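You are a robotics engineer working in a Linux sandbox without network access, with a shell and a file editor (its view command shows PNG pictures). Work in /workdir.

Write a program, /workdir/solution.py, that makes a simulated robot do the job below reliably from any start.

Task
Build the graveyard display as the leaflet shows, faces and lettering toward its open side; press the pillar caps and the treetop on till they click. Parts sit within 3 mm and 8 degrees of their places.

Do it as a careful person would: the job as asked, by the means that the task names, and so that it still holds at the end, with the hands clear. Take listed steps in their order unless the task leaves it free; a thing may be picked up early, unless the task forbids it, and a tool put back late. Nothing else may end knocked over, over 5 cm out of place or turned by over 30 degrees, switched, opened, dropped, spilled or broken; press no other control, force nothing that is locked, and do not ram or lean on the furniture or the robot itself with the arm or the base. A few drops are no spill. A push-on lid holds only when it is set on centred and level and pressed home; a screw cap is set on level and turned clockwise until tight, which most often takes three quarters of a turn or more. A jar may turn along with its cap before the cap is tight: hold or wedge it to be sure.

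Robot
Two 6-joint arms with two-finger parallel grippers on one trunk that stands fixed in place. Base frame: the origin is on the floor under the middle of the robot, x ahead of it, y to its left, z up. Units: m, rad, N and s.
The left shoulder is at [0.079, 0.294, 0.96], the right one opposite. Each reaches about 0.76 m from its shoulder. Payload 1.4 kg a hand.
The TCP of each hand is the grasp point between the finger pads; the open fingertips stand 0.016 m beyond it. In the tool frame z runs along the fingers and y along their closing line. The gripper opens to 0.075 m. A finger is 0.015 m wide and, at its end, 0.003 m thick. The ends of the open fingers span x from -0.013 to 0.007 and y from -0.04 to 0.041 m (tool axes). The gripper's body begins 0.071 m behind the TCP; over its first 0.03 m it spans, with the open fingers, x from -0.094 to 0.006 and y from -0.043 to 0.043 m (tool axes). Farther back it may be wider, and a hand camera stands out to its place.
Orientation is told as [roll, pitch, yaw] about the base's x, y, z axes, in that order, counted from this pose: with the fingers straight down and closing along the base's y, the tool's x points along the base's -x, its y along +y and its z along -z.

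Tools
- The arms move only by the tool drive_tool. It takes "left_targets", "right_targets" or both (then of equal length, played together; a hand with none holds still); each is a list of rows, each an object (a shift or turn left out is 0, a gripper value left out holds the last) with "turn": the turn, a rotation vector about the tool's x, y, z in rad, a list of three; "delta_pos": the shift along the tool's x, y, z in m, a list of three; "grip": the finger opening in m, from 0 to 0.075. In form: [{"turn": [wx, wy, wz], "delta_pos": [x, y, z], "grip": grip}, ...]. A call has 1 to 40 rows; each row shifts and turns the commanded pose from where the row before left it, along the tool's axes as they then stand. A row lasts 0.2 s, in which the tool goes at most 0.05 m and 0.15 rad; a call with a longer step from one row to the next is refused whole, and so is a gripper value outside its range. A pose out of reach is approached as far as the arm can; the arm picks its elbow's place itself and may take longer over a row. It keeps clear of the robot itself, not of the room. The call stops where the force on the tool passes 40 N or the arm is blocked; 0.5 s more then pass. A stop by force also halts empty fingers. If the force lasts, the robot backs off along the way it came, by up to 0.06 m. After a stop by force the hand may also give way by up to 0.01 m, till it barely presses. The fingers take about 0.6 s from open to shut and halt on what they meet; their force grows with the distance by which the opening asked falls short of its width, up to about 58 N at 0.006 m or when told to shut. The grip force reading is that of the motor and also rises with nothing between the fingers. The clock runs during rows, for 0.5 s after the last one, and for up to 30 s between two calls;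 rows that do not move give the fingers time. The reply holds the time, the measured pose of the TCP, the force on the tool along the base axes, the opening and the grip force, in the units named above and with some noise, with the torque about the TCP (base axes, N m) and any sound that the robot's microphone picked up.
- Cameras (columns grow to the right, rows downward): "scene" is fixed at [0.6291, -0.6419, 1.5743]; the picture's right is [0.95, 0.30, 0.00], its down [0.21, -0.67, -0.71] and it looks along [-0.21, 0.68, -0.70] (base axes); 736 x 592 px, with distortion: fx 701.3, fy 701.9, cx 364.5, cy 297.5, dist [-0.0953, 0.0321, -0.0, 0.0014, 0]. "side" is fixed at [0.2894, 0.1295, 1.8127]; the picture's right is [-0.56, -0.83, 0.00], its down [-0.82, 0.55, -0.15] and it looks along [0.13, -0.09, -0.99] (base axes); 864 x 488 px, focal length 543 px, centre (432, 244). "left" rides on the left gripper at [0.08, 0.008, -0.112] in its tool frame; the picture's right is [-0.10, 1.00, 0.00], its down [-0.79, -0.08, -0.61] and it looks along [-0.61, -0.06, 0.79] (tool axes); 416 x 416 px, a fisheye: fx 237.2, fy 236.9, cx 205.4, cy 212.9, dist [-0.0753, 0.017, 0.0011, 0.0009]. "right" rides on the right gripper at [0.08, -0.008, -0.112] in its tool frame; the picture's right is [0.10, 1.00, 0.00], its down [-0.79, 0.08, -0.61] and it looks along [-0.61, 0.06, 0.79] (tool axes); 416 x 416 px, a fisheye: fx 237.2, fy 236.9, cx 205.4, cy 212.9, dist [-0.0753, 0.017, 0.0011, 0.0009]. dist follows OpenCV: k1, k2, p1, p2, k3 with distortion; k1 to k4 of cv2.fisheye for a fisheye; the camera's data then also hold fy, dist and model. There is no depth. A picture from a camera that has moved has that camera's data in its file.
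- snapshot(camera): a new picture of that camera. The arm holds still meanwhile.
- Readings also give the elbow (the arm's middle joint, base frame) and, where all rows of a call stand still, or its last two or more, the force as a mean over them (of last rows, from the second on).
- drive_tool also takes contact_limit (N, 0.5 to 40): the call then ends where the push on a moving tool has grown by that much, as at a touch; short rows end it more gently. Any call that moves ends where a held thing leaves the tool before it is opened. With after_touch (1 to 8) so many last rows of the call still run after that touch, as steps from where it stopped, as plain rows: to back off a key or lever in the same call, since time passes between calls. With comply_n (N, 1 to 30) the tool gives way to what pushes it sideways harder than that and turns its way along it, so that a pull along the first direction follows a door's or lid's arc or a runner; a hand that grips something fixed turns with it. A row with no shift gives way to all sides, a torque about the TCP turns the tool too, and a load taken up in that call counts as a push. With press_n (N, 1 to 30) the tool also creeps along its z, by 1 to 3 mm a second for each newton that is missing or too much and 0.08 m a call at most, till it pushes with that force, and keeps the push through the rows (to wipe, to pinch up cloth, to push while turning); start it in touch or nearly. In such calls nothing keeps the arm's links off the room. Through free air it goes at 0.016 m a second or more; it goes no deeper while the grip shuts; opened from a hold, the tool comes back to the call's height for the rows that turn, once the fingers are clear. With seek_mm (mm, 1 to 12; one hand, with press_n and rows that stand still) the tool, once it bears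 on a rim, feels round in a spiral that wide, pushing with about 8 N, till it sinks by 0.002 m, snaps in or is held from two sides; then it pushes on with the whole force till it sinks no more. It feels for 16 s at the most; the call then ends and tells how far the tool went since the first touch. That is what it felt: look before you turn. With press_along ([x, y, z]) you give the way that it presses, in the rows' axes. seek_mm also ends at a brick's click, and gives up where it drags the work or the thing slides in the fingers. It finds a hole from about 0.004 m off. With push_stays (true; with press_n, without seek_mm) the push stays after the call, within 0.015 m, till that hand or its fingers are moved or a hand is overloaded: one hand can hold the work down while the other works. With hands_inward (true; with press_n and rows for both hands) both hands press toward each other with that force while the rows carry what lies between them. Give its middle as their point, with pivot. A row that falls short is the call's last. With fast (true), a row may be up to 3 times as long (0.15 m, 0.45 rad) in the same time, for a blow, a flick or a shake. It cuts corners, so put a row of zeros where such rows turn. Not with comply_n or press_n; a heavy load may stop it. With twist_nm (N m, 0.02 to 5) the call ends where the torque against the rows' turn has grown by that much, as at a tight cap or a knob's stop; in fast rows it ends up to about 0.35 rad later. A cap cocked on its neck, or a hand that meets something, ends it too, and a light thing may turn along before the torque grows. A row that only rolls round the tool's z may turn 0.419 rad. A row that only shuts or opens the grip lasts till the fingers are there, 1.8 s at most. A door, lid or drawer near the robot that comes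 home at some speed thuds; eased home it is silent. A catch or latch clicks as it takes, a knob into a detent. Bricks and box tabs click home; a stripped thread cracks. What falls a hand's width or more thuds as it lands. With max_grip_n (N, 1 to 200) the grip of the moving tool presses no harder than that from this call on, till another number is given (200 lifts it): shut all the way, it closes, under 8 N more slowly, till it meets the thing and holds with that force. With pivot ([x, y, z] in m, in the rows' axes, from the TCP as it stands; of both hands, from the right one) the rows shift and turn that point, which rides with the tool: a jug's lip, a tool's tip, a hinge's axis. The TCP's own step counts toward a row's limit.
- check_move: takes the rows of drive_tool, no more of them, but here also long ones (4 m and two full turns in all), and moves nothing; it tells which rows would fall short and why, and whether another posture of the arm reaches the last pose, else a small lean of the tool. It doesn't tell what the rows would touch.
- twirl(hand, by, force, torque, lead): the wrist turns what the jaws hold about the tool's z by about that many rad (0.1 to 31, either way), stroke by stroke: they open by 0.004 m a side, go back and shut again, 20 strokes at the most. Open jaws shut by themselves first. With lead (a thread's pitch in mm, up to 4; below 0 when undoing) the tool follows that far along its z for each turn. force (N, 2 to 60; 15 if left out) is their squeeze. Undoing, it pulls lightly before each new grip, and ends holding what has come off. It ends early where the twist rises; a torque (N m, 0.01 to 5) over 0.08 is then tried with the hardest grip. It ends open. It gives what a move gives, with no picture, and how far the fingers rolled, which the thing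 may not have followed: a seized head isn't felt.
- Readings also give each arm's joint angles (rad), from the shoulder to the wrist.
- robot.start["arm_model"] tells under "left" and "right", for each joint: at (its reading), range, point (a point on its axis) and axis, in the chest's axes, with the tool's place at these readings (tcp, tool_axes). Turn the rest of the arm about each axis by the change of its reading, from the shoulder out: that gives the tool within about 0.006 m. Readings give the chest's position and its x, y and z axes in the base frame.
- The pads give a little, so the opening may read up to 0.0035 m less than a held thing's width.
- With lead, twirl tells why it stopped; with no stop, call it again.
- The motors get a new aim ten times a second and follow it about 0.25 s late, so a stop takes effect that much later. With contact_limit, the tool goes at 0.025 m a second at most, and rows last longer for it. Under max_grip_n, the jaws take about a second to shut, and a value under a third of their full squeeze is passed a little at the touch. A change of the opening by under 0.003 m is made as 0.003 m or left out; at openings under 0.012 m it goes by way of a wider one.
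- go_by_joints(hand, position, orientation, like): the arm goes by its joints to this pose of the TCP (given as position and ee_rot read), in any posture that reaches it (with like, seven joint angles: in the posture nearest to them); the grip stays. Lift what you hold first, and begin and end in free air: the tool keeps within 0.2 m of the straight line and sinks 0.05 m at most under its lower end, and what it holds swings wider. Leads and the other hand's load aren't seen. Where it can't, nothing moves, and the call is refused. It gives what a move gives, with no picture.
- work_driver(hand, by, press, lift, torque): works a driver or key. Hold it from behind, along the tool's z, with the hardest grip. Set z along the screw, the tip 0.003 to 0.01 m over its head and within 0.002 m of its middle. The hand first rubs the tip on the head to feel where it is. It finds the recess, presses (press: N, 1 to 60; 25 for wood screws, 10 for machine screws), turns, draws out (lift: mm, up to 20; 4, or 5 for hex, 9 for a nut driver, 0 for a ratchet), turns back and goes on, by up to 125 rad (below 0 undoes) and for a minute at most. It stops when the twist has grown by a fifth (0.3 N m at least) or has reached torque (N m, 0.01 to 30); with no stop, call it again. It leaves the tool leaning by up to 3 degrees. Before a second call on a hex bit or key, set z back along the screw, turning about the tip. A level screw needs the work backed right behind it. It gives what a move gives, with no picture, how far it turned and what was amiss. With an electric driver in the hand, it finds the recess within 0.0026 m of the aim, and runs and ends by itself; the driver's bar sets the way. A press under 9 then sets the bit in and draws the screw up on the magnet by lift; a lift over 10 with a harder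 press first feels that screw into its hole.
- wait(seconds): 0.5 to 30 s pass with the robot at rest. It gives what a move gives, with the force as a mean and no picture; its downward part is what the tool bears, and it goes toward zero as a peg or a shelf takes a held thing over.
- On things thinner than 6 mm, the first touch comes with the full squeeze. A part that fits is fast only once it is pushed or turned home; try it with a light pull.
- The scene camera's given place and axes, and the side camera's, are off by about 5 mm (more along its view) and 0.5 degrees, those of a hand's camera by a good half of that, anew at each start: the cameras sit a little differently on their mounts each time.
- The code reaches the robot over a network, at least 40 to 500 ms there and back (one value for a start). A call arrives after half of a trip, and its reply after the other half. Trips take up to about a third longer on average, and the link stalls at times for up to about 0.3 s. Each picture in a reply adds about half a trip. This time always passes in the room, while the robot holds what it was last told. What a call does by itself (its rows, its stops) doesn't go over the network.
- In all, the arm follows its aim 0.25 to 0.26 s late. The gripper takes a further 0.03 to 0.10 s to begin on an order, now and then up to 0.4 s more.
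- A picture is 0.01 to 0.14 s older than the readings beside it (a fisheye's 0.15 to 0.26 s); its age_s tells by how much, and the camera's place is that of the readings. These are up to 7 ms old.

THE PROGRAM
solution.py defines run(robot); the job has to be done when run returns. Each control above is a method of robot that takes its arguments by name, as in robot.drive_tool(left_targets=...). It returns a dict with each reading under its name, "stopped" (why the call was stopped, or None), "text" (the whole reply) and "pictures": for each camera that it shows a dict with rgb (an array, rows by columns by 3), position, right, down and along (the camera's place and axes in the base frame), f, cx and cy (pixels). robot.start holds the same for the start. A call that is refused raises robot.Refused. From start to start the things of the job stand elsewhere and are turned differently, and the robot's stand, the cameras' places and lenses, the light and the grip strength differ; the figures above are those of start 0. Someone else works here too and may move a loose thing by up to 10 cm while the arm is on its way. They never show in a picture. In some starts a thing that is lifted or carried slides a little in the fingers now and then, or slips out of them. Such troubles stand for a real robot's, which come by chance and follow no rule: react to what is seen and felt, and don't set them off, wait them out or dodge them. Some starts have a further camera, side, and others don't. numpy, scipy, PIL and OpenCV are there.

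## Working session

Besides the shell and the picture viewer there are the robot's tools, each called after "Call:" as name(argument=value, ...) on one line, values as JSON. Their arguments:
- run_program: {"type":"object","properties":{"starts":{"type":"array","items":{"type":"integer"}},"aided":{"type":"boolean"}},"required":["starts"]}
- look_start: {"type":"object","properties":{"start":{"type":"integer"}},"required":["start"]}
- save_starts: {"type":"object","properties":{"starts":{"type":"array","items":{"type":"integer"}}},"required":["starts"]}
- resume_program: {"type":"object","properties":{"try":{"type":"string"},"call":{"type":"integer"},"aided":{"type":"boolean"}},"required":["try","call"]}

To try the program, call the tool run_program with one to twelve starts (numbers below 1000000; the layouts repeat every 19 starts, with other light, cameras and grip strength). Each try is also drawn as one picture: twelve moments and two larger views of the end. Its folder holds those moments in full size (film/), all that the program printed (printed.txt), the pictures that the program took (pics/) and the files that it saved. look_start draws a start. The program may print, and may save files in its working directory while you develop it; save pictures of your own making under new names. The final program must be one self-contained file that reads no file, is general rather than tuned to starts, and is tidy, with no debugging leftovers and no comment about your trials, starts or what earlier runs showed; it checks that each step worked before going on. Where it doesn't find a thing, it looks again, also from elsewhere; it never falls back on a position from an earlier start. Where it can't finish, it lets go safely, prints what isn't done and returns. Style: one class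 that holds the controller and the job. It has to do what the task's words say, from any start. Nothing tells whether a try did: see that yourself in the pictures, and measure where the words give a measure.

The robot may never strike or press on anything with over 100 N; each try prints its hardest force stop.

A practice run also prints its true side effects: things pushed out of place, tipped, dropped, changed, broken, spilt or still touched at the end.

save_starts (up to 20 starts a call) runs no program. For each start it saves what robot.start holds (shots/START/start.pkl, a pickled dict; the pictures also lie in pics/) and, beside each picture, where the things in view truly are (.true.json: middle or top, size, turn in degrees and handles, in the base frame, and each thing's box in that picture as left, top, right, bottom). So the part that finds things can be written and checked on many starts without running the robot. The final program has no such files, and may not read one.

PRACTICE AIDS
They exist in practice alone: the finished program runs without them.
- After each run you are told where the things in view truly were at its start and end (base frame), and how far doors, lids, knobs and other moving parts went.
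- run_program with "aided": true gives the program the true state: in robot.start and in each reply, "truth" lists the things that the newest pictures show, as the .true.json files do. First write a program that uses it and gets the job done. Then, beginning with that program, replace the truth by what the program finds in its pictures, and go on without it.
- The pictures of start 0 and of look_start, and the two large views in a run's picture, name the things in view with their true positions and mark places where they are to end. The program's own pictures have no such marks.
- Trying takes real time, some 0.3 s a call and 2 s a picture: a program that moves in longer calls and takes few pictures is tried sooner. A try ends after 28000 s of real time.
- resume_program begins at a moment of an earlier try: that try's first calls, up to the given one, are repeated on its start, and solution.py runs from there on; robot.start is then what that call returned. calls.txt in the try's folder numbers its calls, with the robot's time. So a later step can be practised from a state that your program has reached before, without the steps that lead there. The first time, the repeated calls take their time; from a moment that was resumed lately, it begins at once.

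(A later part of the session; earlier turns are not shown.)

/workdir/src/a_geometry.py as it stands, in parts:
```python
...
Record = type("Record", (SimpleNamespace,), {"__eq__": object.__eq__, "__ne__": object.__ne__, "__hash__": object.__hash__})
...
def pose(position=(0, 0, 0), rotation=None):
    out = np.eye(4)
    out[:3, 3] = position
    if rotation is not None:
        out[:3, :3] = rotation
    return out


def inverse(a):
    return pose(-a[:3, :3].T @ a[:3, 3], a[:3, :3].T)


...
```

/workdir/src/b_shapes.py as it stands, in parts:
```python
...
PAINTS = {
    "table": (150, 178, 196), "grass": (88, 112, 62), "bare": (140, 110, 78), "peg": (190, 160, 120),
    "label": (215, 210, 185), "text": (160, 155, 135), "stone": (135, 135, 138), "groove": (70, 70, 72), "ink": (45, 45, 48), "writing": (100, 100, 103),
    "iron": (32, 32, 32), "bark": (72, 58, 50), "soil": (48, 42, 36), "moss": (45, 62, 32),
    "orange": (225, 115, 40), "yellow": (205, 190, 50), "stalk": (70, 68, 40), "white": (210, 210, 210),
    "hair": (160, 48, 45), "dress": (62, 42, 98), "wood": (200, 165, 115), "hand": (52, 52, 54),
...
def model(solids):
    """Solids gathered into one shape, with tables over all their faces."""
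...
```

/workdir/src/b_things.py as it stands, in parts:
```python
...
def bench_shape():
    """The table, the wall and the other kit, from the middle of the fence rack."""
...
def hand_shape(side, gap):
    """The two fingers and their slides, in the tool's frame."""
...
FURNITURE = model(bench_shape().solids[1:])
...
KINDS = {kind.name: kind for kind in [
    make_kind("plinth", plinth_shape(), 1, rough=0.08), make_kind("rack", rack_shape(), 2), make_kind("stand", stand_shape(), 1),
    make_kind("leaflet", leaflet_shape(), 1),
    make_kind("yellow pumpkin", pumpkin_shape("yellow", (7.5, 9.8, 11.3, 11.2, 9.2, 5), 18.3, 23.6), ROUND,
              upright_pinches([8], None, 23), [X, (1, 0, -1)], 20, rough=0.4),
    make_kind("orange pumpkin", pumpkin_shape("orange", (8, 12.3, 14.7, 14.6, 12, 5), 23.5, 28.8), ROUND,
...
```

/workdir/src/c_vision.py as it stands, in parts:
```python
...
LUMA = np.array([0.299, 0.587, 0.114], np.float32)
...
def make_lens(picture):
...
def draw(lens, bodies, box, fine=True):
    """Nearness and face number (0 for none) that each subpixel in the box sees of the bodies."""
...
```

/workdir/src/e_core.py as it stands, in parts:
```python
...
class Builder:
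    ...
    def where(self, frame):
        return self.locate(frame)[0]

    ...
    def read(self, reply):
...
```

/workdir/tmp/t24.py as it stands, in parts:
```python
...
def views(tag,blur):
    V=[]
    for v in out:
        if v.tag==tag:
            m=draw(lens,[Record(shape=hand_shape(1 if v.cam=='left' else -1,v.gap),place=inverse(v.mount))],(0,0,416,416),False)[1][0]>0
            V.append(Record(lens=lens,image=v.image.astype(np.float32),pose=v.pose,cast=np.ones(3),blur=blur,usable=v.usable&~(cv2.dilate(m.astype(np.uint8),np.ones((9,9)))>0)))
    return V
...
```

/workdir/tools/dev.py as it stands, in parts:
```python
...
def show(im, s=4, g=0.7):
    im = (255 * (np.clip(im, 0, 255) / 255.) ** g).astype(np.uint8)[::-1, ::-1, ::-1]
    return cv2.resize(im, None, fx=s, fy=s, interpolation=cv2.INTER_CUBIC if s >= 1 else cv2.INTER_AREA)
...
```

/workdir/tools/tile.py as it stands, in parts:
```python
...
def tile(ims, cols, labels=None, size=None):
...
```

```bash
cd /workdir; cat tools/dev.py tools/lab2.py tools/mk.sh tools/brief.py tools/mont.py tools/last.py; cat tmp/e8.py; cat tmp/e12.py
```

```text
# ======================= dev harness
import pickle, os
np.set_printoptions(precision=2, suppress=True, linewidth=200)
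D6 = np.array([1e3] * 3 + [1 / DEG] * 3)
def extra(r): return [l for l in r['text'].split('\n') if not (l.startswith(('left_', 'right_', 'chest', 't:', 'drive_tool t', 'wait t', 'go_by_joints t', 'stops so far')) or 'joints allow' in l)]
def show(im, s=4, g=0.7):
    im = (255 * (np.clip(im, 0, 255) / 255.) ** g).astype(np.uint8)[::-1, ::-1, ::-1]
    return cv2.resize(im, None, fx=s, fy=s, interpolation=cv2.INTER_CUBIC if s >= 1 else cv2.INTER_AREA)
def trio(v, c, s=3):
    b = c.box; return np.hstack([show(v.image[b[1]:b[3], b[0]:b[2]], s), show(c.painting, s), show(128 + 3 * c.error * v.usable[b[1]:b[3], b[0]:b[2], None], s, 1)])
class Tap:
    def __init__(s, robot): s.r = robot; s.start = robot.start; s.Refused = robot.Refused; s.n = 0; s.log = []; s.truth = robot.start.get('truth'); s.t = 0
    def __getattr__(s, name):
        f = getattr(s.r, name)
        def g(**k):
            r = f(**k); s.n += 1; s.t = r.get('t', s.t)
            if r.get('truth'): s.truth = r['truth']
            s.log.append((s.n, name, k, {a: b for a, b in r.items() if a != 'pictures'}))
            return r
        return g
NAMES = {'plinth': 'plinth', 'yellow': 'yellow pumpkin', 'orange': 'orange pumpkin', 'mound': 'mound', 'cross': 'cross', 'headstone': 'headstone', 'doll': 'doll', 'ghost': 'ghost', 'trunk': 'trunk', 'pillar': 'pillar', 'fence': 'fence'}
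def truths(T):
    T = T['things'] if isinstance(T, dict) else T
    return [([v for k, v in NAMES.items() if k in t['name']][0], pose([*t['centre'][:2], t['centre'][2] - t['size'][2] / 2], rot_z(t['yaw'] * DEG))) for t in T]
MIDS = {'yellow pumpkin': (0, 0, .012), 'orange pumpkin': (0, 0, .0145), 'doll': (0, -.0025, .0225), 'ghost': (0, 0, .0195)}
class Dev(Builder):
    def __init__(s, robot):
        Builder.__init__(s, Tap(robot))
    def from_truth(s):
        for k, T in truths(s.robot.truth):
            T[2, 3] = TABLE + (.004 if k in ('fence', 'cross', 'trunk') else 0)
            if k == 'doll': T = T @ pose((0, .0025, 0))
            t = s.add_thing(KINDS[k], T, [.002, .002, .0001, .001, .001, .02] if k != 'plinth' else [.001, .001, 1e-5, 1e-4, 1e-4, .01])
            if k == 'plinth': s.plinth = t
        f = s.all('fence'); P = np.mean([t.place for t in f], 0); P = pose([*P[:2, 3], TABLE], f[0].place[:3, :3] @ rot_z(np.pi * (f[0].place[1, 0] > 0))); s.rack = s.add_thing(KINDS['rack'], P, [.002, .002, 1e-4, .001, .001, .02])
        c, t = s.all('cross')[0].place[:3, 3], s.all('trunk')[0].place[:3, 3]; d = (t - c) / norm(t - c)
        s.add_thing(KINDS['stand'], pose([*(c - .0075 * d)[:2], TABLE], rot_z(np.arctan2(d[1], d[0]))), [.002, .002, 1e-4, .001, .001, .02])
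        s.add_thing(KINDS['leaflet'], P @ pose((.2, .105, 0)), [.02, .01, 1e-4, .001, .001, .03])
    def all(s, k): return [t for t in s.things if t.kind.name == k]
    def say(s, *a): print(s.robot.n, *a)
    def see(s, arm, things, tag=None):
        v, R = s.look(arm, things)
        s.say('see', arm.name, *[f'{t.kind.name} q{f.misfit:.2f} s{f.surprise:.1f}' if f else 'none' for t, f in zip(things, R)])
        if tag:
            for t, f in zip(things, R):
                if f: b = f.copy.box; cv2.imwrite(f'{s.robot.n:03d}_{tag}_{t.kind.name.split()[0]}.png', trio(v, f.copy, min(4, 420 / max(b[2] - b[0], b[3] - b[1]))))
        return v, R
    def bearing(s, arm, p): d = np.asarray(p)[:2] - arm_root(arm.side)[:2, 3]; return np.arctan2(d[1], d[0])
    def park0(s, arm): s.swing(arm, pose([.28, .45 * arm.side, .98], hand_turn(0, .26))); arm.parked = True
    pics = True
    def note(s, what, *a):
        if what in ('track', 'held'):
            v, t, f = a
            s.say(' ', t.kind.name, f'q{f.misfit:.2f} s{f.surprise:.1f}' if f else 'none', 'err', s.err(t), *([t.place[:3, 3] * 1e3] if t is v.arm.held else []))
            if f and s.pics: b = f.copy.box; cv2.imwrite(f'{s.robot.n:03d}_{t.kind.name.split()[0]}.png', trio(v, f.copy, min(4, 420 / max(b[2] - b[0], b[3] - b[1]))))
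        elif what == 'reply':
            e = extra(a[0])
            if e or a[0]['stopped']: s.say('  !', a[0]['stopped'], e)
        elif what == 'landed': s.say('  landed', a[0] * D6, a[1].force)
        elif what == 'grip': s.say(f'  grip {a[0].gap*1e3:.1f} of {a[1].width*1e3:.1f}, {a[0].squeeze} N')
        elif what in ('try', 'down', 'hover'): s.say(' ', what, a[0] * 1e3 - [0, 0, a[2].depth * 1e3 * (what != 'down')], 'aside', a[1][:2] * 1e3, 'F', a[3].force[2], *(['err', s.err(a[3].held)] if what != 'hover' else []))
        elif what == 'placed':
            d = difference(a[0].place, a[1].place) * D6; d[5] = wrap(d[5], 360 / a[0].kind.turns); s.say('  PLACED', a[1].name, d)
        elif what == 'plan':
            t, seat, m = a
            s.say(f'PLAN t{s.robot.t:.0f} cpu{time.process_time():.0f}', seat.name, s.where(t)[:2, 3], *([m.arm.name, f'cost {m.cost:.1f} final {m.final} tilts {np.arccos(-(s.where(t) @ m.grasp)[2,2])/DEG:.0f} {np.arccos(-m.tool[2,2])/DEG:.0f} w{m.width*1e3:.0f} z{apply(m.held,m.spot)[2]*1e3:.0f} lean {m.leaning}'] if m else ['NONE']))
        else: s.say(' ', what, *a)
    def err(s, t):
        T = s.robot.truth; T = T['things'] if isinstance(T, dict) else T or []
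        C = [np.array(x['centre']) for x in T if t.kind.name.split()[0] in x['name']]; P = [np.array(x['centre']) for x in T if 'plinth' in x['name']]
        if P: s.true_plinth = P[0]
        if not C or not hasattr(s, 'true_plinth') or t is s.plinth: return ''
        c = apply(s.where(t), MIDS.get(t.kind.name, t.shape.middle)) - apply(s.where(s.plinth), [0, 0, .0135]) + s.true_plinth + [0, 0, .0005]
        return ((c - min(C, key=lambda x: norm(x - c))) * 1e3).round(1)
    def snapshot(s, arm):
        v = Builder.snapshot(s, arm); s.dump = getattr(s, 'dump', []); s.flush(); s.last = (v, s.robot.n); return v
    def flush(s):
        if getattr(s, 'last', None):
            v, n = s.last; s.last = None
            pickle.dump(dict(n=n, cam=v.arm.name, image=v.image.astype(np.uint8), usable=v.usable, **v.scene), open(f'view_{n:04d}.pkl', 'wb')) if hasattr(v, 'scene') else 0
    def fit(s, v, t):
        f = Builder.fit(s, v, t); a = v.arm; v.fitted = getattr(v, 'fitted', set()) | {s.things.index(t)}; s.stamp(v); return f
    def fuse(s, S):
        Builder.fuse(s, S)
        if getattr(s, 'last', None) and s.last[1] == s.robot.n and hasattr(s.last[0], 'fitted'): s.stamp(s.last[0])
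    def stamp(s, v):
        a = v.arm; v.scene = dict(pose=s.where(a.camera), mount=a.camera.place, gap=a.gap, fitted=v.fitted, things=[(t.kind.name, s.where(t), t is a.held) for t in s.things], truth=s.robot.truth)
    def calibrate(s, arm):
        s.swing(arm, pose([.36, .2 * arm.side, 1.03], hand_turn(0, 85 * DEG)), 3); s.study_hand(arm)
        c = s.plinth.place[:3, 3]; a = s.bearing(arm, c)
        for da, t, back, z, roll in ((0, 20, .1, .93, 0), (45, 10, .06, .88, 10), (-45, 10, .06, .88, -10), (-20, 40, .12, .87, 15), (20, 35, .12, .88, -15), (0, 0, .06, .86, 0)):
            b = a + da * DEG; T = pose([c[0] - back * np.cos(b), c[1] - back * np.sin(b), z], hand_turn(b, t * DEG) @ rot_x(roll * DEG))
            q, spare = solve_arm(arm.side, inverse(arm.root.place) @ T)
            if spare < .015 or min((q - JOINT_LOW).min(), (JOINT_HIGH - q).min()) < .1: continue
            s.swing(arm, T, 3); s.see(arm, [s.plinth])
        arm.parked = False
        s.say('flaws', arm.flaws[6:12] * 1e3, 'mount', difference(arm.camera.place, CAMERA_MOUNTS[arm.side]) * D6)
    def keep(s, tag):
        s.flush(); r = s.robot; s.robot = None; L = [a.lens for a in s.arms]; K = [t.kind for t in s.things]
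        for a in s.arms: a.lens = a.lens.blur
        for t in s.things: t.kind = t.kind.name; t.shape = None
        P = pickle.Pickler(open(f'state_{tag}.pkl', 'wb')); P.persistent_id = lambda o: 'R' if o is Record else None; P.dump(s.__dict__); del P; s.robot = r
        for a, l in zip(s.arms, L): a.lens = l
        for t, k in zip(s.things, K): t.kind = k; t.shape = k.shape
        s.say('kept', tag)
def plain(r): return SimpleNamespace(**r.__dict__)
def restored(cls, robot, path):
    s = cls.__new__(cls); U = pickle.Unpickler(open(path, 'rb')); U.persistent_load = lambda k: Record; s.__dict__.update(U.load()); s.robot = Tap(robot)
    st = pickle.load(open('/workdir/shots/1/start.pkl', 'rb'))
    for a in s.arms: b = a.lens; a.lens = make_lens(st['pictures'][a.name]); a.lens.blur = b
    for t in s.things: t.kind = KINDS[t.kind]; t.shape = t.kind.shape
    return s
import os; os.environ['OPENBLAS_NUM_THREADS']='1'
import sys,pickle,glob; sys.path.insert(0,'/workdir/tools')
from tile import tile
import multiprocessing as mp
exec(compile(''.join(open(f).read() for f in sorted(glob.glob('/workdir/src/[a-y]_*.py'))+['/workdir/tools/dev.py']),'all','exec'))
class Stub:
    Refused=Exception
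    def __init__(s,st): s.start=pickle.load(open(f'/workdir/shots/{st}/start.pkl','rb')); s.start['truth']=None
    def snapshot(s,camera): return {'pictures':{camera:s.next}}
def replay(st,run='016'):
    S,T=pickle.load(open(f'/workdir/runs/{run}_start{st}/survey.pkl','rb')); r=Stub(st); r.start['truth']=T; s=Dev(r); s.say=lambda *a:None
    def feed(x):
        arm=s.arms[x.cam=='right']; r.next=x.picture; arm.way=x.way; arm.gap=x.gap; s.wander(arm,.3); return arm
    return s,S,feed
#!/bin/bash
cd /workdir; (echo "import os; os.environ['OPENBLAS_NUM_THREADS']='1'"; cat src/[a-y]_*.py tools/dev.py $1) > /workdir/solution.py; python -m pyflakes solution.py 2>/dev/null | grep -i undefined; python -c "import ast;ast.parse(open('/workdir/solution.py').read())"
import sys,re
for d in sys.argv[1:]:
    n=0; print('==',d)
    for l in open(f'/workdir/runs/{d}/printed.txt'):
        l=re.sub(' +',' ',l.rstrip()); w=l.split()
        if len(w)<2: continue
        if w[1]=='try': n+=1
        elif w[1]=='PLAN': n=0; print(l[:110])
        elif w[1]=='down': print('  ',n,'tries',re.sub('aside.*F','F',l))
        elif w[1] in('FAILED','!','truth'): print('  ',n,l[:140])
import sys; sys.path.insert(0,'/workdir/tools')
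from tile import tile; import cv2,glob,os
d=sys.argv[1]; fs=[f for p in sys.argv[2:] for f in sorted(glob.glob(f'/workdir/runs/{d}/{p}*.png'))]
ims=[cv2.imread(f) for f in fs]; W,H=(660,240) if len(fs)>4 else (1300,330)
ims=[cv2.resize(i,None,fx=min(W/i.shape[1],H/i.shape[0]),fy=min(W/i.shape[1],H/i.shape[0]),interpolation=cv2.INTER_AREA) for i in ims]
cv2.imwrite('/workdir/tmp/a.png',tile(ims,2 if len(fs)>4 else 1,[os.path.basename(f)[:-4] for f in fs]))
import cv2,glob,sys,os
sys.path.insert(0,'/workdir/tools'); from tile import tile
d=sorted(os.listdir('/workdir/runs'))[-1] if len(sys.argv)<3 else sys.argv[2]; n=int(sys.argv[1])
fs=sorted(glob.glob(f'/workdir/runs/{d}/pics/*.png'))[-n:]
ims=[cv2.resize(cv2.imread(f)[::-1,::-1][130:330,110:310],None,fx=1.7,fy=1.7,interpolation=cv2.INTER_CUBIC) for f in fs]
cv2.imwrite('/workdir/tmp/a.png',tile([(255*(i/255.)**.65).astype('uint8') for i in ims],4))
def run(robot):
    s=Dev(robot); s.from_truth(); L,R=s.arms
    s.park0(L); s.calibrate(R); s.park0(R); s.calibrate(L); s.keep('cal')
    for seat in SEATS[:15]:
        for k in range(4):
            if seat.name in s.seated or any(n not in s.seated for n in seat.on): break
            try: s.fill(seat)
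            except RuntimeError as e:
                s.say('FAILED',e)
                if any(a.held for a in s.arms): s.keep('stuck'); print('\n'*3000); return
                if 'no way' in str(e): break
                if 'slipped' in str(e):
                    t=[t for t in s.things if t.lost][0]; a=[a for a in s.arms if not a.parked][0]; s.set_grip(a,.04); s.glide(a,shifted(s.where(a),Z*.04),3,3); s.snapshot(a)
                    T=min([T for k,T in truths(s.robot.truth) if k==t.kind.name],key=lambda T:norm(T[:2,3]-t.place[:2,3])); s.say('truth',T[:3,3]); T[2,3]=TABLE
                    s.reset(t,None,T,(1.5,1.5,.1,.1,.1,1))
        s.keep(seat.name.replace(' ','_'))
    s.park(L); s.park(R); s.keep('fenced')
    pickle.dump(s.robot.log,open('log.pkl','wb'))
    print('\n'*3000)
def run(robot):
    s=restored(Dev,robot,'/workdir/runs/027_start1/state_stuck.pkl'); s.read(robot.start); s.robot.n=376; a=s.arms[1]; a.command=a.angles+a.way*JOINT_LAG; a.doubt=1
    t=a.held; s.release(a,.026); s.loosen(t,(1,1,1,3,3,5)); s.track(s.snapshot(a),t,(3,3,3,5,5,10)); seat=SEATS[-1]
    s.say('offset',difference(s.where(t),s.seat_pose(seat))*D6)
    best=[]
    for i,arm in enumerate(s.arms):
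        for yaw in (0,180):
            G=pose((0,-.0015,.0205),hand_turn(yaw*DEG,15*DEG))@pose((-.00075,0,-.0155)); best.append((s.strain(arm,(s.where(t)@G)[None])[1][0],i,yaw,G))
    best.sort(key=lambda b:b[0]); print([b[:3] for b in best]); _,i,_,G=best[0]; arm=s.arms[i]
    s.park(s.other(arm))
    s.travel(arm,shifted(s.where(t)@G,Z*.05),.03,3); v=s.snapshot(arm); s.track(v,s.plinth,(5,5,0,0,0,3)); s.loosen(t,(1,1,.5,2,2,5)); s.track(v,t,(3,3,3,5,5,10))
    s.say('offset',difference(s.where(t),s.seat_pose(seat))*D6); s.set_grip(arm,0)
    tool=s.where(t)@G
    for h in (.03,.018,.008,.002,-.003):
        s.land(arm,shifted(tool,Z*h),tool[:3,3],Z*.012,3) if h>.005 else s.glide(arm,shifted(tool,Z*h),4,3,free=False)
        s.note('landed',difference(s.where(arm),tool),arm)
    s.snapshot(arm)
    q0=arm.angles; point=apply(s.where(t),(0,0,.02)); T=s.where(arm)
    for F in (5,9,13,17,21,25,29,33):
        r=s.press(arm,q0,-Z*F,point); s.say(F,difference(s.where(arm),T)*D6,arm.force,arm.gap,extra(r))
        if r['stopped'] or 'snap' in r['text']: break
    s.press(arm,arm.angles,np.zeros(3),point); s.say(difference(s.where(arm),T)*D6); s.snapshot(arm)
    s.glide(arm,shifted(s.where(arm),Z*.05),8,3); s.set_grip(arm,.04); s.loosen(t,(1,1,1,2,2,5)); s.track(s.snapshot(arm),t,(3,3,3,5,5,10)); s.say('offset',difference(s.where(t),s.seat_pose(seat))*D6); s.flush()
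    print('\n'*3000)
```

View /workdir/start0/pics/000_scene.png

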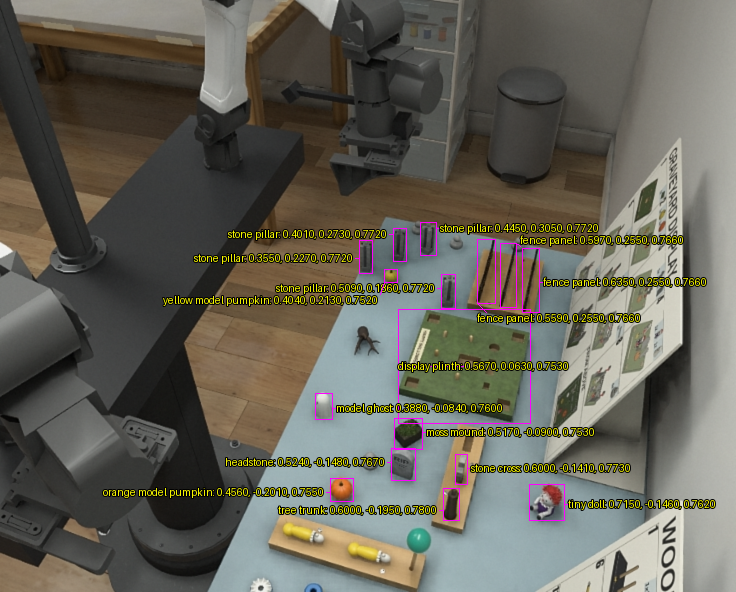

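```bash
cd /workdir; ls tmp | tr '\n' ' '; ls runs | tr '\n' ' '; cat tools/tile.py; python - <<'E'
exec(open('/workdir/tools/lab2.py').read())
U=pickle.load(open('tmp/sv1.pkl','rb'))
print(type(U),len(U)); print(U[0][0].keys() if isinstance(U[0][0],dict) else vars(U[0][0]).keys()); print(U[1]); print(U[2][:2])
for v in U[0]:
    d=v if isinstance(v,dict) else vars(v)
    print(d['cam'],d['pose'][:3,3],d['pose'][:3,2])
E
```

```text
a.png b.png c.png cal.py e1.py e10.py e11.py e12.py e2.py e3.py e4.py e5.py e6.py e7.py e8.py e9.py fits.pkl fits2.pkl hand.pkl hand.py hand2.pkl hull.npy lay.py lenses.pkl mounts.pkl plinth.pkl rect.py shape2_cap.pkl shape2_doll.pkl shape2_tree.pkl shape_doll.pkl shape_ghost.pkl shape_headstone.pkl shape_mound.pkl shape_orange.pkl shape_pillar.pkl shape_rack.pkl shape_stand.pkl shape_yellow.pkl shapes.py sv0.pkl sv1.pkl sv13.pkl sv15.pkl sv2.pkl sv5.pkl sv7.pkl sv9.pkl t1.py t10.py t11.py t12.py t13.py t14.py t2.py t20.py t21.py t22.py t23.py t24.py t25.py t26.py t27.py t28.py t29.py t3.py t30.py t4.py t40.py t41.py t42.py t43.py t44.py t5.py t6.py t7.py t8.py t9.py treeF.pkl v.py v2.py v3.py 002_start1 004_start13 005_start13 006_start13 007_start13 008_start12 008_start13 009_start0 010_start0 011_start0 011_start12 011_start3 011_start5 012_start1 012_start12 012_start3 012_start4 012_start6 012_start8 013_start1 013_start12 014_start1 015_start1 016_start0 016_start1 016_start13 016_start15 016_start2 016_start5 016_start7 016_start9 017_start1 018_start1 018_start12 018_start3 019_start1 019_start3 020_start1 020_start3 021_start1 021_start3 022_start1 022_start3 023_start1 024_start1 025_start1 026_start1 027_start1 028_start1 029_start1 030_start1 031_start1 import cv2, numpy as np, sys
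def tile(ims, cols, labels=None, size=None):
    if size: ims=[cv2.resize(i,size,interpolation=cv2.INTER_AREA if i.shape[1]>size[0] else cv2.INTER_CUBIC) for i in ims]
    h=max(i.shape[0] for i in ims); w=max(i.shape[1] for i in ims)
    rows=(len(ims)+cols-1)//cols
    out=np.zeros((rows*h,cols*w,3),np.uint8)
    for k,i in enumerate(ims):
        r,c=divmod(k,cols)
        if i.ndim==2: i=cv2.cvtColor(i,cv2.COLOR_GRAY2BGR)
        out[r*h:r*h+i.shape[0],c*w:c*w+i.shape[1]]=i
        if labels: cv2.putText(out,str(labels[k]),(c*w+4,r*h+16),cv2.FONT_HERSHEY_SIMPLEX,0.55,(0,255,255),2)
    return out
if __name__=='__main__':
    out=sys.argv[1]; cols=int(sys.argv[2]); s=float(sys.argv[3])
    ims=[cv2.imread(f) for f in sys.argv[4:]]
    ims=[cv2.resize(i,None,fx=s,fy=s,interpolation=cv2.INTER_AREA if s<1 else cv2.INTER_CUBIC) for i in ims]
    cv2.imwrite(out,tile(ims,cols,[f.split('/')[-1][:-4] if 'shots' not in f else f.split('/')[1] for f in sys.argv[4:]]))
<class 'tuple'> 3
dict_keys(['image', 'pose', 'usable', 'cam', 'mount'])
[[-0.02  1.    0.    0.51]
 [-1.   -0.02 -0.    0.2 ]
 [-0.   -0.    1.    0.74]
 [ 0.    0.    0.    1.  ]]
[('plinth', array([[-0.03,  1.  ,  0.  ,  0.46],
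       [-1.  , -0.03, -0.  ,  0.01],
       [-0.  , -0.  ,  1.  ,  0.74],
       [ 0.  ,  0.  ,  0.  ,  1.  ]])), ('pillar', array([[ 0.09, -1.  ,  0.  ,  0.57],
       [ 1.  ,  0.09, -0.  ,  0.24],
       [ 0.  ,  0.  ,  1.  ,  0.74],
       [ 0.  ,  0.  ,  0.  ,  1.  ]]))]
left [0.23 0.35 1.05] [ 0.86 -0.04 -0.51]
left [0.2  0.14 1.04] [ 0.8  -0.43 -0.43]
left [0.3  0.07 0.97] [ 0.89 -0.21 -0.41]
left [0.23 0.17 0.98] [ 0.24 -0.66 -0.71]
left [0.24 0.28 0.98] [ 0.6  -0.37 -0.71]
left [0.23 0.39 0.98] [ 0.67 -0.2  -0.71]
left [0.29 0.42 0.97] [ 0.82 -0.38 -0.43]
left [0.3  0.23 0.97] [ 0.9  -0.08 -0.42]
left [0.38 0.35 0.96] [ 0.29 -0.8  -0.53]
right [ 0.23 -0.37  1.05] [ 0.84  0.1  -0.54]
right [ 0.21 -0.16  1.04] [ 0.75  0.46 -0.47]
right [ 0.3  -0.07  0.97] [ 0.83  0.31 -0.47]
right [ 0.25 -0.15  0.99] [ 0.12  0.68 -0.73]
right [ 0.24 -0.29  0.99] [ 0.54  0.42 -0.73]
right [ 0.23 -0.41  0.99] [ 0.63  0.27 -0.73]
right [ 0.29 -0.43  0.98] [ 0.78  0.44 -0.45]
right [ 0.29 -0.25  0.97] [ 0.88  0.13 -0.46]
right [ 0.39 -0.36  0.96] [ 0.23  0.81 -0.54]
```

```bash
cd /workdir; python - <<'E'
exec(open('/workdir/tools/lab2.py').read())
U=pickle.load(open('tmp/sv0.pkl','rb'))
ims=[show(np.asarray(v['image'],np.float32)*np.where(v['usable'],1,.5)[...,None],.8,.8) for v in U[0]]
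cv2.imwrite('tmp/a.png',tile([ims[i] for i in (0,1,2,4,5,7,9,10,11,13,14,16)],4))
E
cat tmp/t44.py; sed -n 1,40p tmp/e6.py
```

```text
exec(open('/workdir/tools/lab2.py').read())
P=skin(KINDS['treetop'].shape,.0008)
def contacts(T):
    p=apply(inverse(T),P)*1e3; x,y,z=p.T
    edge=np.interp(z,[-51,-4.3,9.3,15.5],[-59.5,-20.9,-10.9,-4.8]); m=(z<15.5)&(x<6.3)&(x>edge)
    i=np.flatnonzero(m)
    if len(i)==0: return None
    return P[i[y[i].argmax()]]*1e3,P[i[y[i].argmin()]]*1e3,y[i].max(),y[i].min()
out=[]
for yaw in range(0,360,10):
  for z in (30,34,38,42):
    for x in (-6,-3,0,3):
      sc=[];ws=[]
      for th,dx,dz,dy in ((-15,0,0,0),(-25,2,1,6),(-5,-2,1,-6),(-25,-2,-1.5,-6),(-5,2,-1.5,6)):
        T=pose((0,0,(z+dz)*MM),hand_turn((yaw+dy-90)*DEG,-th*DEG))@pose(-np.array([x+dx,0,10.5])*MM)
        c=contacts(T)
        if c is None: sc.append(99); ws.append((0,0)); continue
        a,b=c[:2]; d=(a-b); u=d[:2]/norm(d[:2]+1e-9); off=abs(a[0]*u[1]-a[1]*u[0]); skewn=np.arccos(min(1,abs(d@T[:3,1])/norm(d+1e-9)))/DEG
        sc.append(off+skewn/6); ws.append((c[2],c[3]))
        if th==-15: first=(a.round(),b.round(),round(off,1),round(skewn))
      ws=np.array(ws); out.append((round(max(sc)+.5*np.ptp(ws,axis=0).sum(),1),yaw,z,x,ws[0].round(1),np.ptp(ws,axis=0).round(1),first))
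out.sort(key=lambda o:o[0])
for o in out[:22]: print(*o)
def run(robot):
    s=Dev(robot); out=[]
    T=[T for k,T in truths(s.robot.truth) if k=='plinth'][0]; c=T[:3,3]
    def shot(arm,tag):
        p=s.robot.snapshot(camera=arm.name)['pictures'][arm.name]; out.append(Record(tag=tag,cam=arm.name,picture=p,way=arm.way.copy(),gap=arm.gap))
    def polar(arm,b,r,z,yaw,tilt):
        b=b*arm.side*DEG; T=pose([.06+r*np.cos(b),.3*arm.side+r*np.sin(b),z],hand_turn(b+yaw*arm.side*DEG,tilt*DEG))
        q,spare=solve_arm(arm.side,inverse(arm.root.place)@T); m=min((q-JOINT_LOW).min(),(JOINT_HIGH-q).min())
        if spare<.012 or m<.06: print('skip',arm.name,b/DEG,r,z,yaw,tilt,spare,m); return False
        r=s.swing(arm,T,3)
        if extra(r): print(extra(r))
        return True
    for arm in s.arms: s.park(arm)
    for arm in s.arms:
        polar(arm,-10,.33,1.03,0,85); shot(arm,'hand')
        for a in ((10,.28,.98,-10,20),(-40,.32,.98,15,25)):
            if polar(arm,*a): shot(arm,'high')
        b=s.bearing(arm,c)*arm.side/DEG; d=norm(c[:2]-arm_root(arm.side)[:2,3]); far=np.clip(c[0]-.08,.3,.5)
        for a in ((b,np.clip(d-.06,.3,.52),.91,25,25),(b-12,np.clip(d-.2,.27,.45),.885,-20,5),(-15,far-.12,.885,-15,5),(15,max(.26,far-.15),.885,-30,5),(12,far-.04,.91,-35,25),(-12,far-.02,.91,10,25),(-8,far-.02,.89,-60,20)):
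            a=(a[0],max(a[1],.26),*a[2:])
            if polar(arm,*a): shot(arm,'low')
        s.park(arm)
    pickle.dump((out,robot.start['truth']),open('survey.pkl','wb'))Traceback (most recent call last):
  File "<stdin>", line 3, in <module>
TypeError: 'types.SimpleNamespace' object is not subscriptable
```

View /workdir/tmp/a.png

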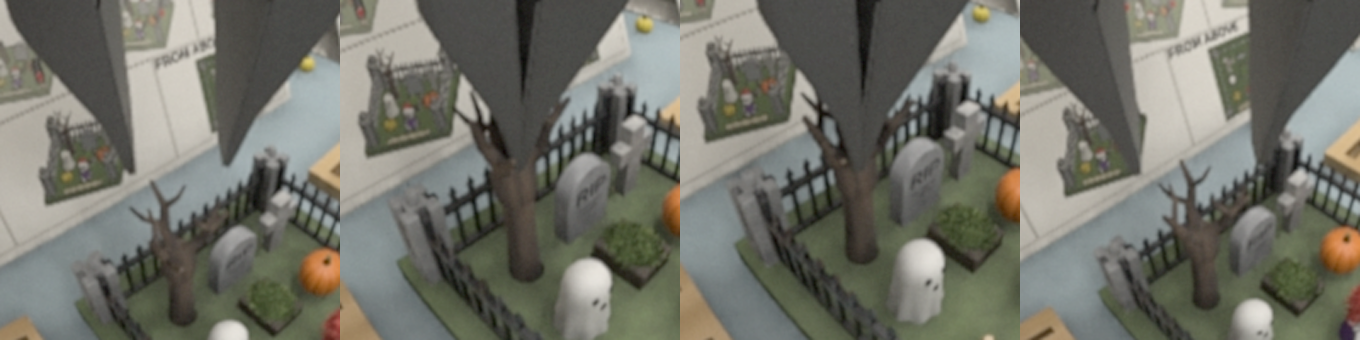

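```bash
cd /workdir; cat >> tools/lab2.py <<'E'
def sv(st):
    U=pickle.load(open(f'/workdir/tmp/sv{st}.pkl','rb'))
    S=pickle.load(open(f'/workdir/shots/{st}/start.pkl','rb')); L={c:make_lens(S['pictures'][c]) for c in ('left','right')}
    return [Record(image=np.asarray(v.image,np.float32),pose=v.pose,usable=v.usable,cam=v.cam,mount=v.mount,lens=L[v.cam],cast=np.ones(3)) for v in U[0]],U[1],U[2]
E
python - <<'E'
exec(open('/workdir/tools/lab2.py').read())
V,B,T=sv(0)
ims=[show(v.image*np.where(v.usable,1,.5)[...,None],.8,.8) for v in V]
cv2.imwrite('tmp/a.png',tile([ims[i] for i in (0,1,2,4,5,7,9,10,11,13,14,16)],4))
E
```

```text
(no output)
```

View /workdir/tmp/a.png

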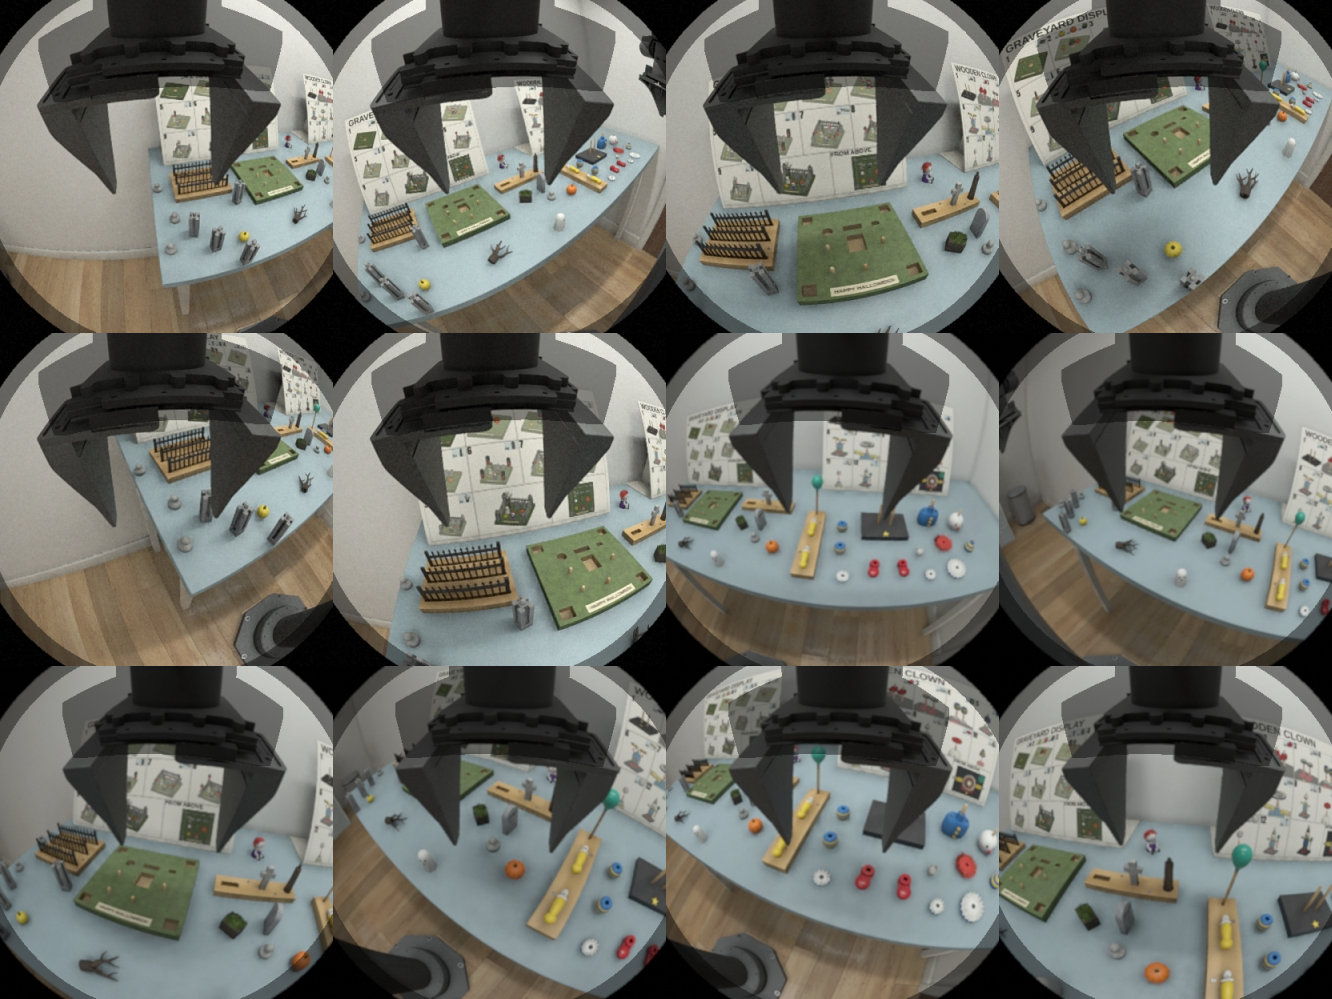

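```bash
cd /workdir; cat > tmp/t50.py <<'E'
exec(open('/workdir/tools/lab2.py').read())
NAMES_=list(PAINTS)
def paints_of(v,bodies):
    B=[Record(shape=s,place=inverse(v.pose)@p) for s,p in bodies]+[Record(shape=hand_shape(1 if v.cam=='left' else -1,getattr(v,'gap',.075)),place=inverse(v.mount))]
    n,f=draw(v.lens,B,(0,0,416,416),False)
    paint=np.concatenate([[-1]]+[b.shape.paints for b in B])[f[0]]
    return paint,n[0]
def feat(im): 
    L=np.log(im+4); return np.stack([np.log(im@LUMA+4),L[...,0]-L[...,1],L[...,2]-L[...,1]],-1)
acc={}
for st in (0,1,2,5,7,9,13,15):
    V,B,T=sv(st)
    bodies=[(model(bench_shape().solids[:1]),B),(FURNITURE,B),(KINDS['rack'].shape,B),(KINDS['stand'].shape,B@pose((.3885,.003,0)))]+[(KINDS[k].shape,P) for k,P in T]
    out={}
    for v in V:
        p,n=paints_of(v,bodies); F=feat(v.image)
        tab=cv2.erode((p==0).astype(np.uint8),np.ones((9,9)))&v.usable&(n>2.2)
        ref=np.median(F[tab>0],0); out.setdefault(v.cam,[]).append(ref)
        for i,name in enumerate(NAMES_):
            m=cv2.erode((p==i).astype(np.uint8),np.ones((5,5)))&v.usable&(n>3.5)
            if m.sum()>5: acc.setdefault(name,{}).setdefault((st,v.cam),[]).append(F[m>0]-ref)
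    for c in out: print(st,c,np.mean(out[c],0),np.std(out[c],0))
for name in acc:
    A=[np.concatenate(x) for x in acc[name].values()]; M=np.array([np.median(a,0) for a in A]); S=np.array([np.diff(np.percentile(a,[16,84],axis=0),axis=0)[0]/2 for a in A])
    print(f'{name:8s} n{len(A):2d}',np.median(M,0),'between',M.std(0),'within',np.median(S,0))
E
python tmp/t50.py
```

```text
0 left [ 5.03 -0.12  0.01] [0.09 0.   0.  ]
0 right [ 4.92 -0.13  0.03] [0.07 0.   0.  ]
1 left [ 4.93 -0.1   0.01] [0.06 0.   0.  ]
1 right [ 4.91 -0.13  0.03] [0.04 0.   0.  ]
2 left [ 5.03 -0.06 -0.03] [0.06 0.   0.  ]
2 right [ 5.14 -0.08 -0.01] [0.06 0.   0.  ]
5 left [ 4.96 -0.13  0.04] [0.07 0.   0.  ]
5 right [ 5.06 -0.09  0.05] [0.08 0.   0.  ]
7 left [ 4.7  -0.11  0.01] [0.1  0.01 0.  ]
7 right [ 4.91 -0.12  0.01] [0.06 0.   0.  ]
9 left [ 5.07 -0.13  0.01] [0.06 0.   0.  ]
9 right [ 5.08 -0.09 -0.02] [0.05 0.   0.  ]
13 left [ 5.12 -0.12  0.06] [0.1 0.  0. ]
13 right [ 5.2  -0.15  0.08] [0.04 0.   0.  ]
15 left [ 5.13 -0.09  0.05] [0.07 0.   0.  ]
15 right [ 5.28 -0.07  0.01] [0.09 0.   0.  ]
hand     n16 [-1.32  0.13 -0.08] between [0.07 0.01 0.01] within [0.18 0.03 0.03]
table    n16 [-0.02  0.    0.  ] between [0.02 0.   0.  ] within [0.14 0.01 0.01]
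grass    n16 [-0.57 -0.03 -0.43] between [0.07 0.   0.01] within [0.11 0.02 0.03]
bare     n16 [-0.78  0.27 -0.34] between [0.12 0.01 0.01] within [0.15 0.02 0.04]
stone    n16 [-0.51  0.1  -0.04] between [0.08 0.01 0.01] within [0.3  0.02 0.02]
iron     n 9 [-1.32  0.22 -0.16] between [0.13 0.02 0.03] within [0.22 0.08 0.1 ]
wood     n16 [-0.17  0.31 -0.38] between [0.12 0.01 0.02] within [0.19 0.02 0.05]
yellow   n 6 [ 0.04  0.23 -1.04] between [0.08 0.01 0.03] within [0.15 0.01 0.11]
groove   n 8 [-1.04  0.09 -0.04] between [0.23 0.02 0.02] within [0.2  0.02 0.02]
soil     n11 [-1.38  0.16 -0.17] between [0.23 0.02 0.02] within [0.13 0.03 0.04]
moss     n11 [-1.05 -0.09 -0.64] between [0.05 0.01 0.02] within [0.14 0.03 0.07]
orange   n10 [-0.21  0.75 -0.82] between [0.05 0.02 0.04] within [0.19 0.05 0.17]
white    n13 [ 0.09  0.11 -0.06] between [0.13 0.01 0.01] within [0.26 0.01 0.01]
other    n 7 [-0.12  0.01 -0.  ] between [0.02 0.   0.  ] within [0.31 0.07 0.04]
bark     n 7 [-1.26  0.28 -0.2 ] between [0.09 0.02 0.02] within [0.14 0.04 0.05]
peg      n 1 [-0.03  0.25 -0.33] between [0. 0. 0.] within [0.16 0.01 0.02]
hair     n 7 [-0.71  1.12 -0.13] between [0.07 0.04 0.01] within [0.17 0.15 0.04]
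dress    n 5 [-1.29  0.48  0.64] between [0.14 0.02 0.02] within [0.14 0.06 0.06]
paper    n 2 [ 0.21  0.13 -0.09] between [0.02 0.   0.  ] within [0.12 0.01 0.01]
easel    n 1 [ 0.04  0.14 -0.09] between [0. 0. 0.] within [0.28 0.02 0.01]
```

```bash
cd /workdir
cat > tmp/t51.py <<'E'
exec(open('/workdir/tools/lab2.py').read())
N_=list(PAINTS)
def feat(im): 
    L=np.log(im+4); return np.stack([np.log(im@LUMA+4),L[...,0]-L[...,1],L[...,2]-L[...,1]],-1)
acc={}; lenses={}; refs={}
files=sorted(glob.glob('runs/*/view_*.pkl'))
data=[]
t0=time.time()
for f in files[::1]:
    d=pickle.load(open(f,'rb')); st=int(f.split('/')[1].split('start')[1]); key=(st,d['cam'])
    if key not in lenses: lenses[key]=make_lens(pickle.load(open(f'shots/{st}/start.pkl','rb'))['pictures'][d['cam']])
    lens=lenses[key]; im=d['image'].astype(np.float32); F=feat(im)
    B=[Record(shape=KINDS[k].shape,place=inverse(d['pose'])@P) for k,P,h in d['things']]+[Record(shape=hand_shape(1 if d['cam']=='left' else -1,d['gap']),place=inverse(d['mount']))]
    n,fc=draw(lens,B,(0,0,416,416),False); fc=fc[0]
    paint=np.concatenate([[-1]]+[b.shape.paints for b in B])[fc]
    owner=np.concatenate([[-1]]+[np.full(len(b.shape.paints),i) for i,b in enumerate(B)])[fc]
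    rise=np.concatenate([[1]]+[b.shape.normals@(d['pose']@b.place)[2,:3] for b in B])[fc]
    blue=(F[...,2]-F[...,1]); m=(paint<0)&d['usable']&(F[...,0]>4.2)&(blue>.08)
    if m.sum()>5000: refs.setdefault(key,[]).append(np.median(F[m],0))
    for i in d['fitted']:
        for p in np.unique(paint[owner==i]):
            k=5 if N_[p] not in('ink','stalk','iron','peg','label','groove') else 3
            mm=cv2.erode(((paint==p)&(owner==i)).astype(np.uint8),np.ones((k,k)))&d['usable']
            if mm.sum()>2: s=max(1,mm.sum()//300); data.append((key,d['things'][i][0],N_[p],F[mm>0][::s],rise[mm>0][::s]))
print(time.time()-t0,len(files))
refs={k:np.median(v,0) for k,v in refs.items()}; print(refs)
for key,kind,p,F,r in data: acc.setdefault((p,kind),[]).append(np.c_[F-refs[key],r])
for k in sorted(acc):
    A=np.concatenate(acc[k]); top=A[A[:,3]>.75]; side=A[np.abs(A[:,3])<.3]
    print(f'{k[0]:8s}{k[1][:8]:9s} n{len(A):6d}',np.median(A[:,:3],0),np.diff(np.percentile(A[:,:3],[16,84],axis=0),axis=0)[0]/2,'top %.2f side %.2f'%(np.median(top[:,0]) if len(top) else 9,np.median(side[:,0]) if len(side) else 9))
E
python tmp/t51.py
```

```text
6.662549734115601 289
{(1, 'right'): array([ 4.88, -0.13,  0.03], dtype=float32), (1, 'left'): array([ 4.91, -0.1 ,  0.01], dtype=float32), (3, 'right'): array([ 4.87, -0.08,  0.  ], dtype=float32)}Traceback (most recent call last):
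  File "/workdir/tmp/t51.py", line 27, in <module>
    for key,kind,p,F,r in data: acc.setdefault((p,kind),[]).append(np.c_[F-refs[key],r])
                                                                           ~~~~^^^^^
KeyError: (3, 'left')
```

```bash
cd /workdir; sed -i 's/blue>.08/blue>.05/; s/for key,kind,p,F,r in data: acc/for key,kind,p,F,r in [d for d in data if d[0] in refs]: acc/' tmp/t51.py; python tmp/t51.py
```

```text
5.730590343475342 289
{(1, 'right'): array([ 4.88, -0.13,  0.03], dtype=float32), (1, 'left'): array([ 4.9 , -0.1 ,  0.01], dtype=float32), (3, 'right'): array([ 4.86, -0.08,  0.  ], dtype=float32), (3, 'left'): array([ 4.94, -0.07, -0.01], dtype=float32)}
bare    plinth    n 53818 [-0.79  0.28 -0.36] [0.37 0.03 0.07] top -0.61 side -1.00
bark    treetop   n  5847 [-1.34  0.25 -0.16] [0.47 0.06 0.07] top -1.26 side -1.62
bark    trunk     n  6329 [-1.49  0.28 -0.2 ] [0.4  0.06 0.08] top -2.55 side -1.48
dress   doll      n  5197 [-1.03  0.54  0.69] [0.16 0.04 0.05] top 9.00 side -1.06
grass   plinth    n 52085 [-0.57 -0.02 -0.44] [0.2  0.02 0.04] top -0.56 side -1.06
groove  pillar    n  5616 [-1.28  0.1  -0.05] [0.5  0.04 0.04] top -0.97 side -1.30
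hair    doll      n  8228 [-1.33  1.13 -0.16] [0.44 0.21 0.09] top -1.21 side -1.12
ink     doll      n  1684 [-1.1   0.12 -0.06] [0.59 0.03 0.04] top -0.87 side -1.13
ink     ghost     n    13 [-1.86  0.14 -0.15] [0.77 0.07 0.1 ] top 9.00 side -1.42
iron    fence     n  5508 [-1.34  0.15 -0.12] [0.41 0.08 0.1 ] top -1.20 side -1.49
label   plinth    n 34909 [ 0.32  0.16 -0.21] [0.1  0.01 0.01] top 0.32 side 9.00
moss    mound     n 14486 [-1.4  -0.08 -0.69] [0.58 0.04 0.11] top -1.40 side -1.64
orange  orange p  n  7108 [-0.43  0.8  -0.91] [0.21 0.05 0.27] top -0.39 side -0.60
peg     plinth    n 10596 [-0.39  0.26 -0.38] [0.36 0.04 0.08] top 0.01 side -0.56
soil    mound     n  9882 [-1.55  0.21 -0.25] [0.37 0.04 0.08] top -1.22 side -1.58
soil    treetop   n     7 [-1.43  0.22 -0.17] [0.06 0.03 0.04] top -1.43 side 9.00
stalk   orange p  n   481 [-1.32  0.2  -0.66] [0.26 0.13 0.14] top -1.16 side -1.35
stalk   yellow p  n   189 [-0.91  0.1  -0.61] [0.25 0.04 0.16] top -0.75 side -1.09
stone   cap       n  3631 [-0.47  0.12 -0.06] [0.38 0.02 0.03] top -0.45 side -0.51
stone   cross     n  5082 [-0.54  0.12 -0.07] [0.14 0.02 0.02] top -0.46 side -0.55
stone   headston  n  8410 [-0.52  0.1  -0.03] [0.29 0.02 0.02] top -0.41 side -0.63
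stone   pillar    n 10590 [-0.48  0.1  -0.04] [0.39 0.06 0.03] top -0.09 side -0.67
text    plinth    n 11665 [-0.1   0.17 -0.21] [0.27 0.02 0.03] top -0.10 side 9.00
white   doll      n  6478 [-0.25  0.13 -0.05] [0.3  0.02 0.01] top -0.55 side -0.16
white   ghost     n  4571 [-0.03  0.12 -0.07] [0.3  0.01 0.01] top 0.28 side -0.16
yellow  yellow p  n  3457 [-0.04  0.25 -1.12] [0.19 0.01 0.18] top -0.00 side -0.23
```

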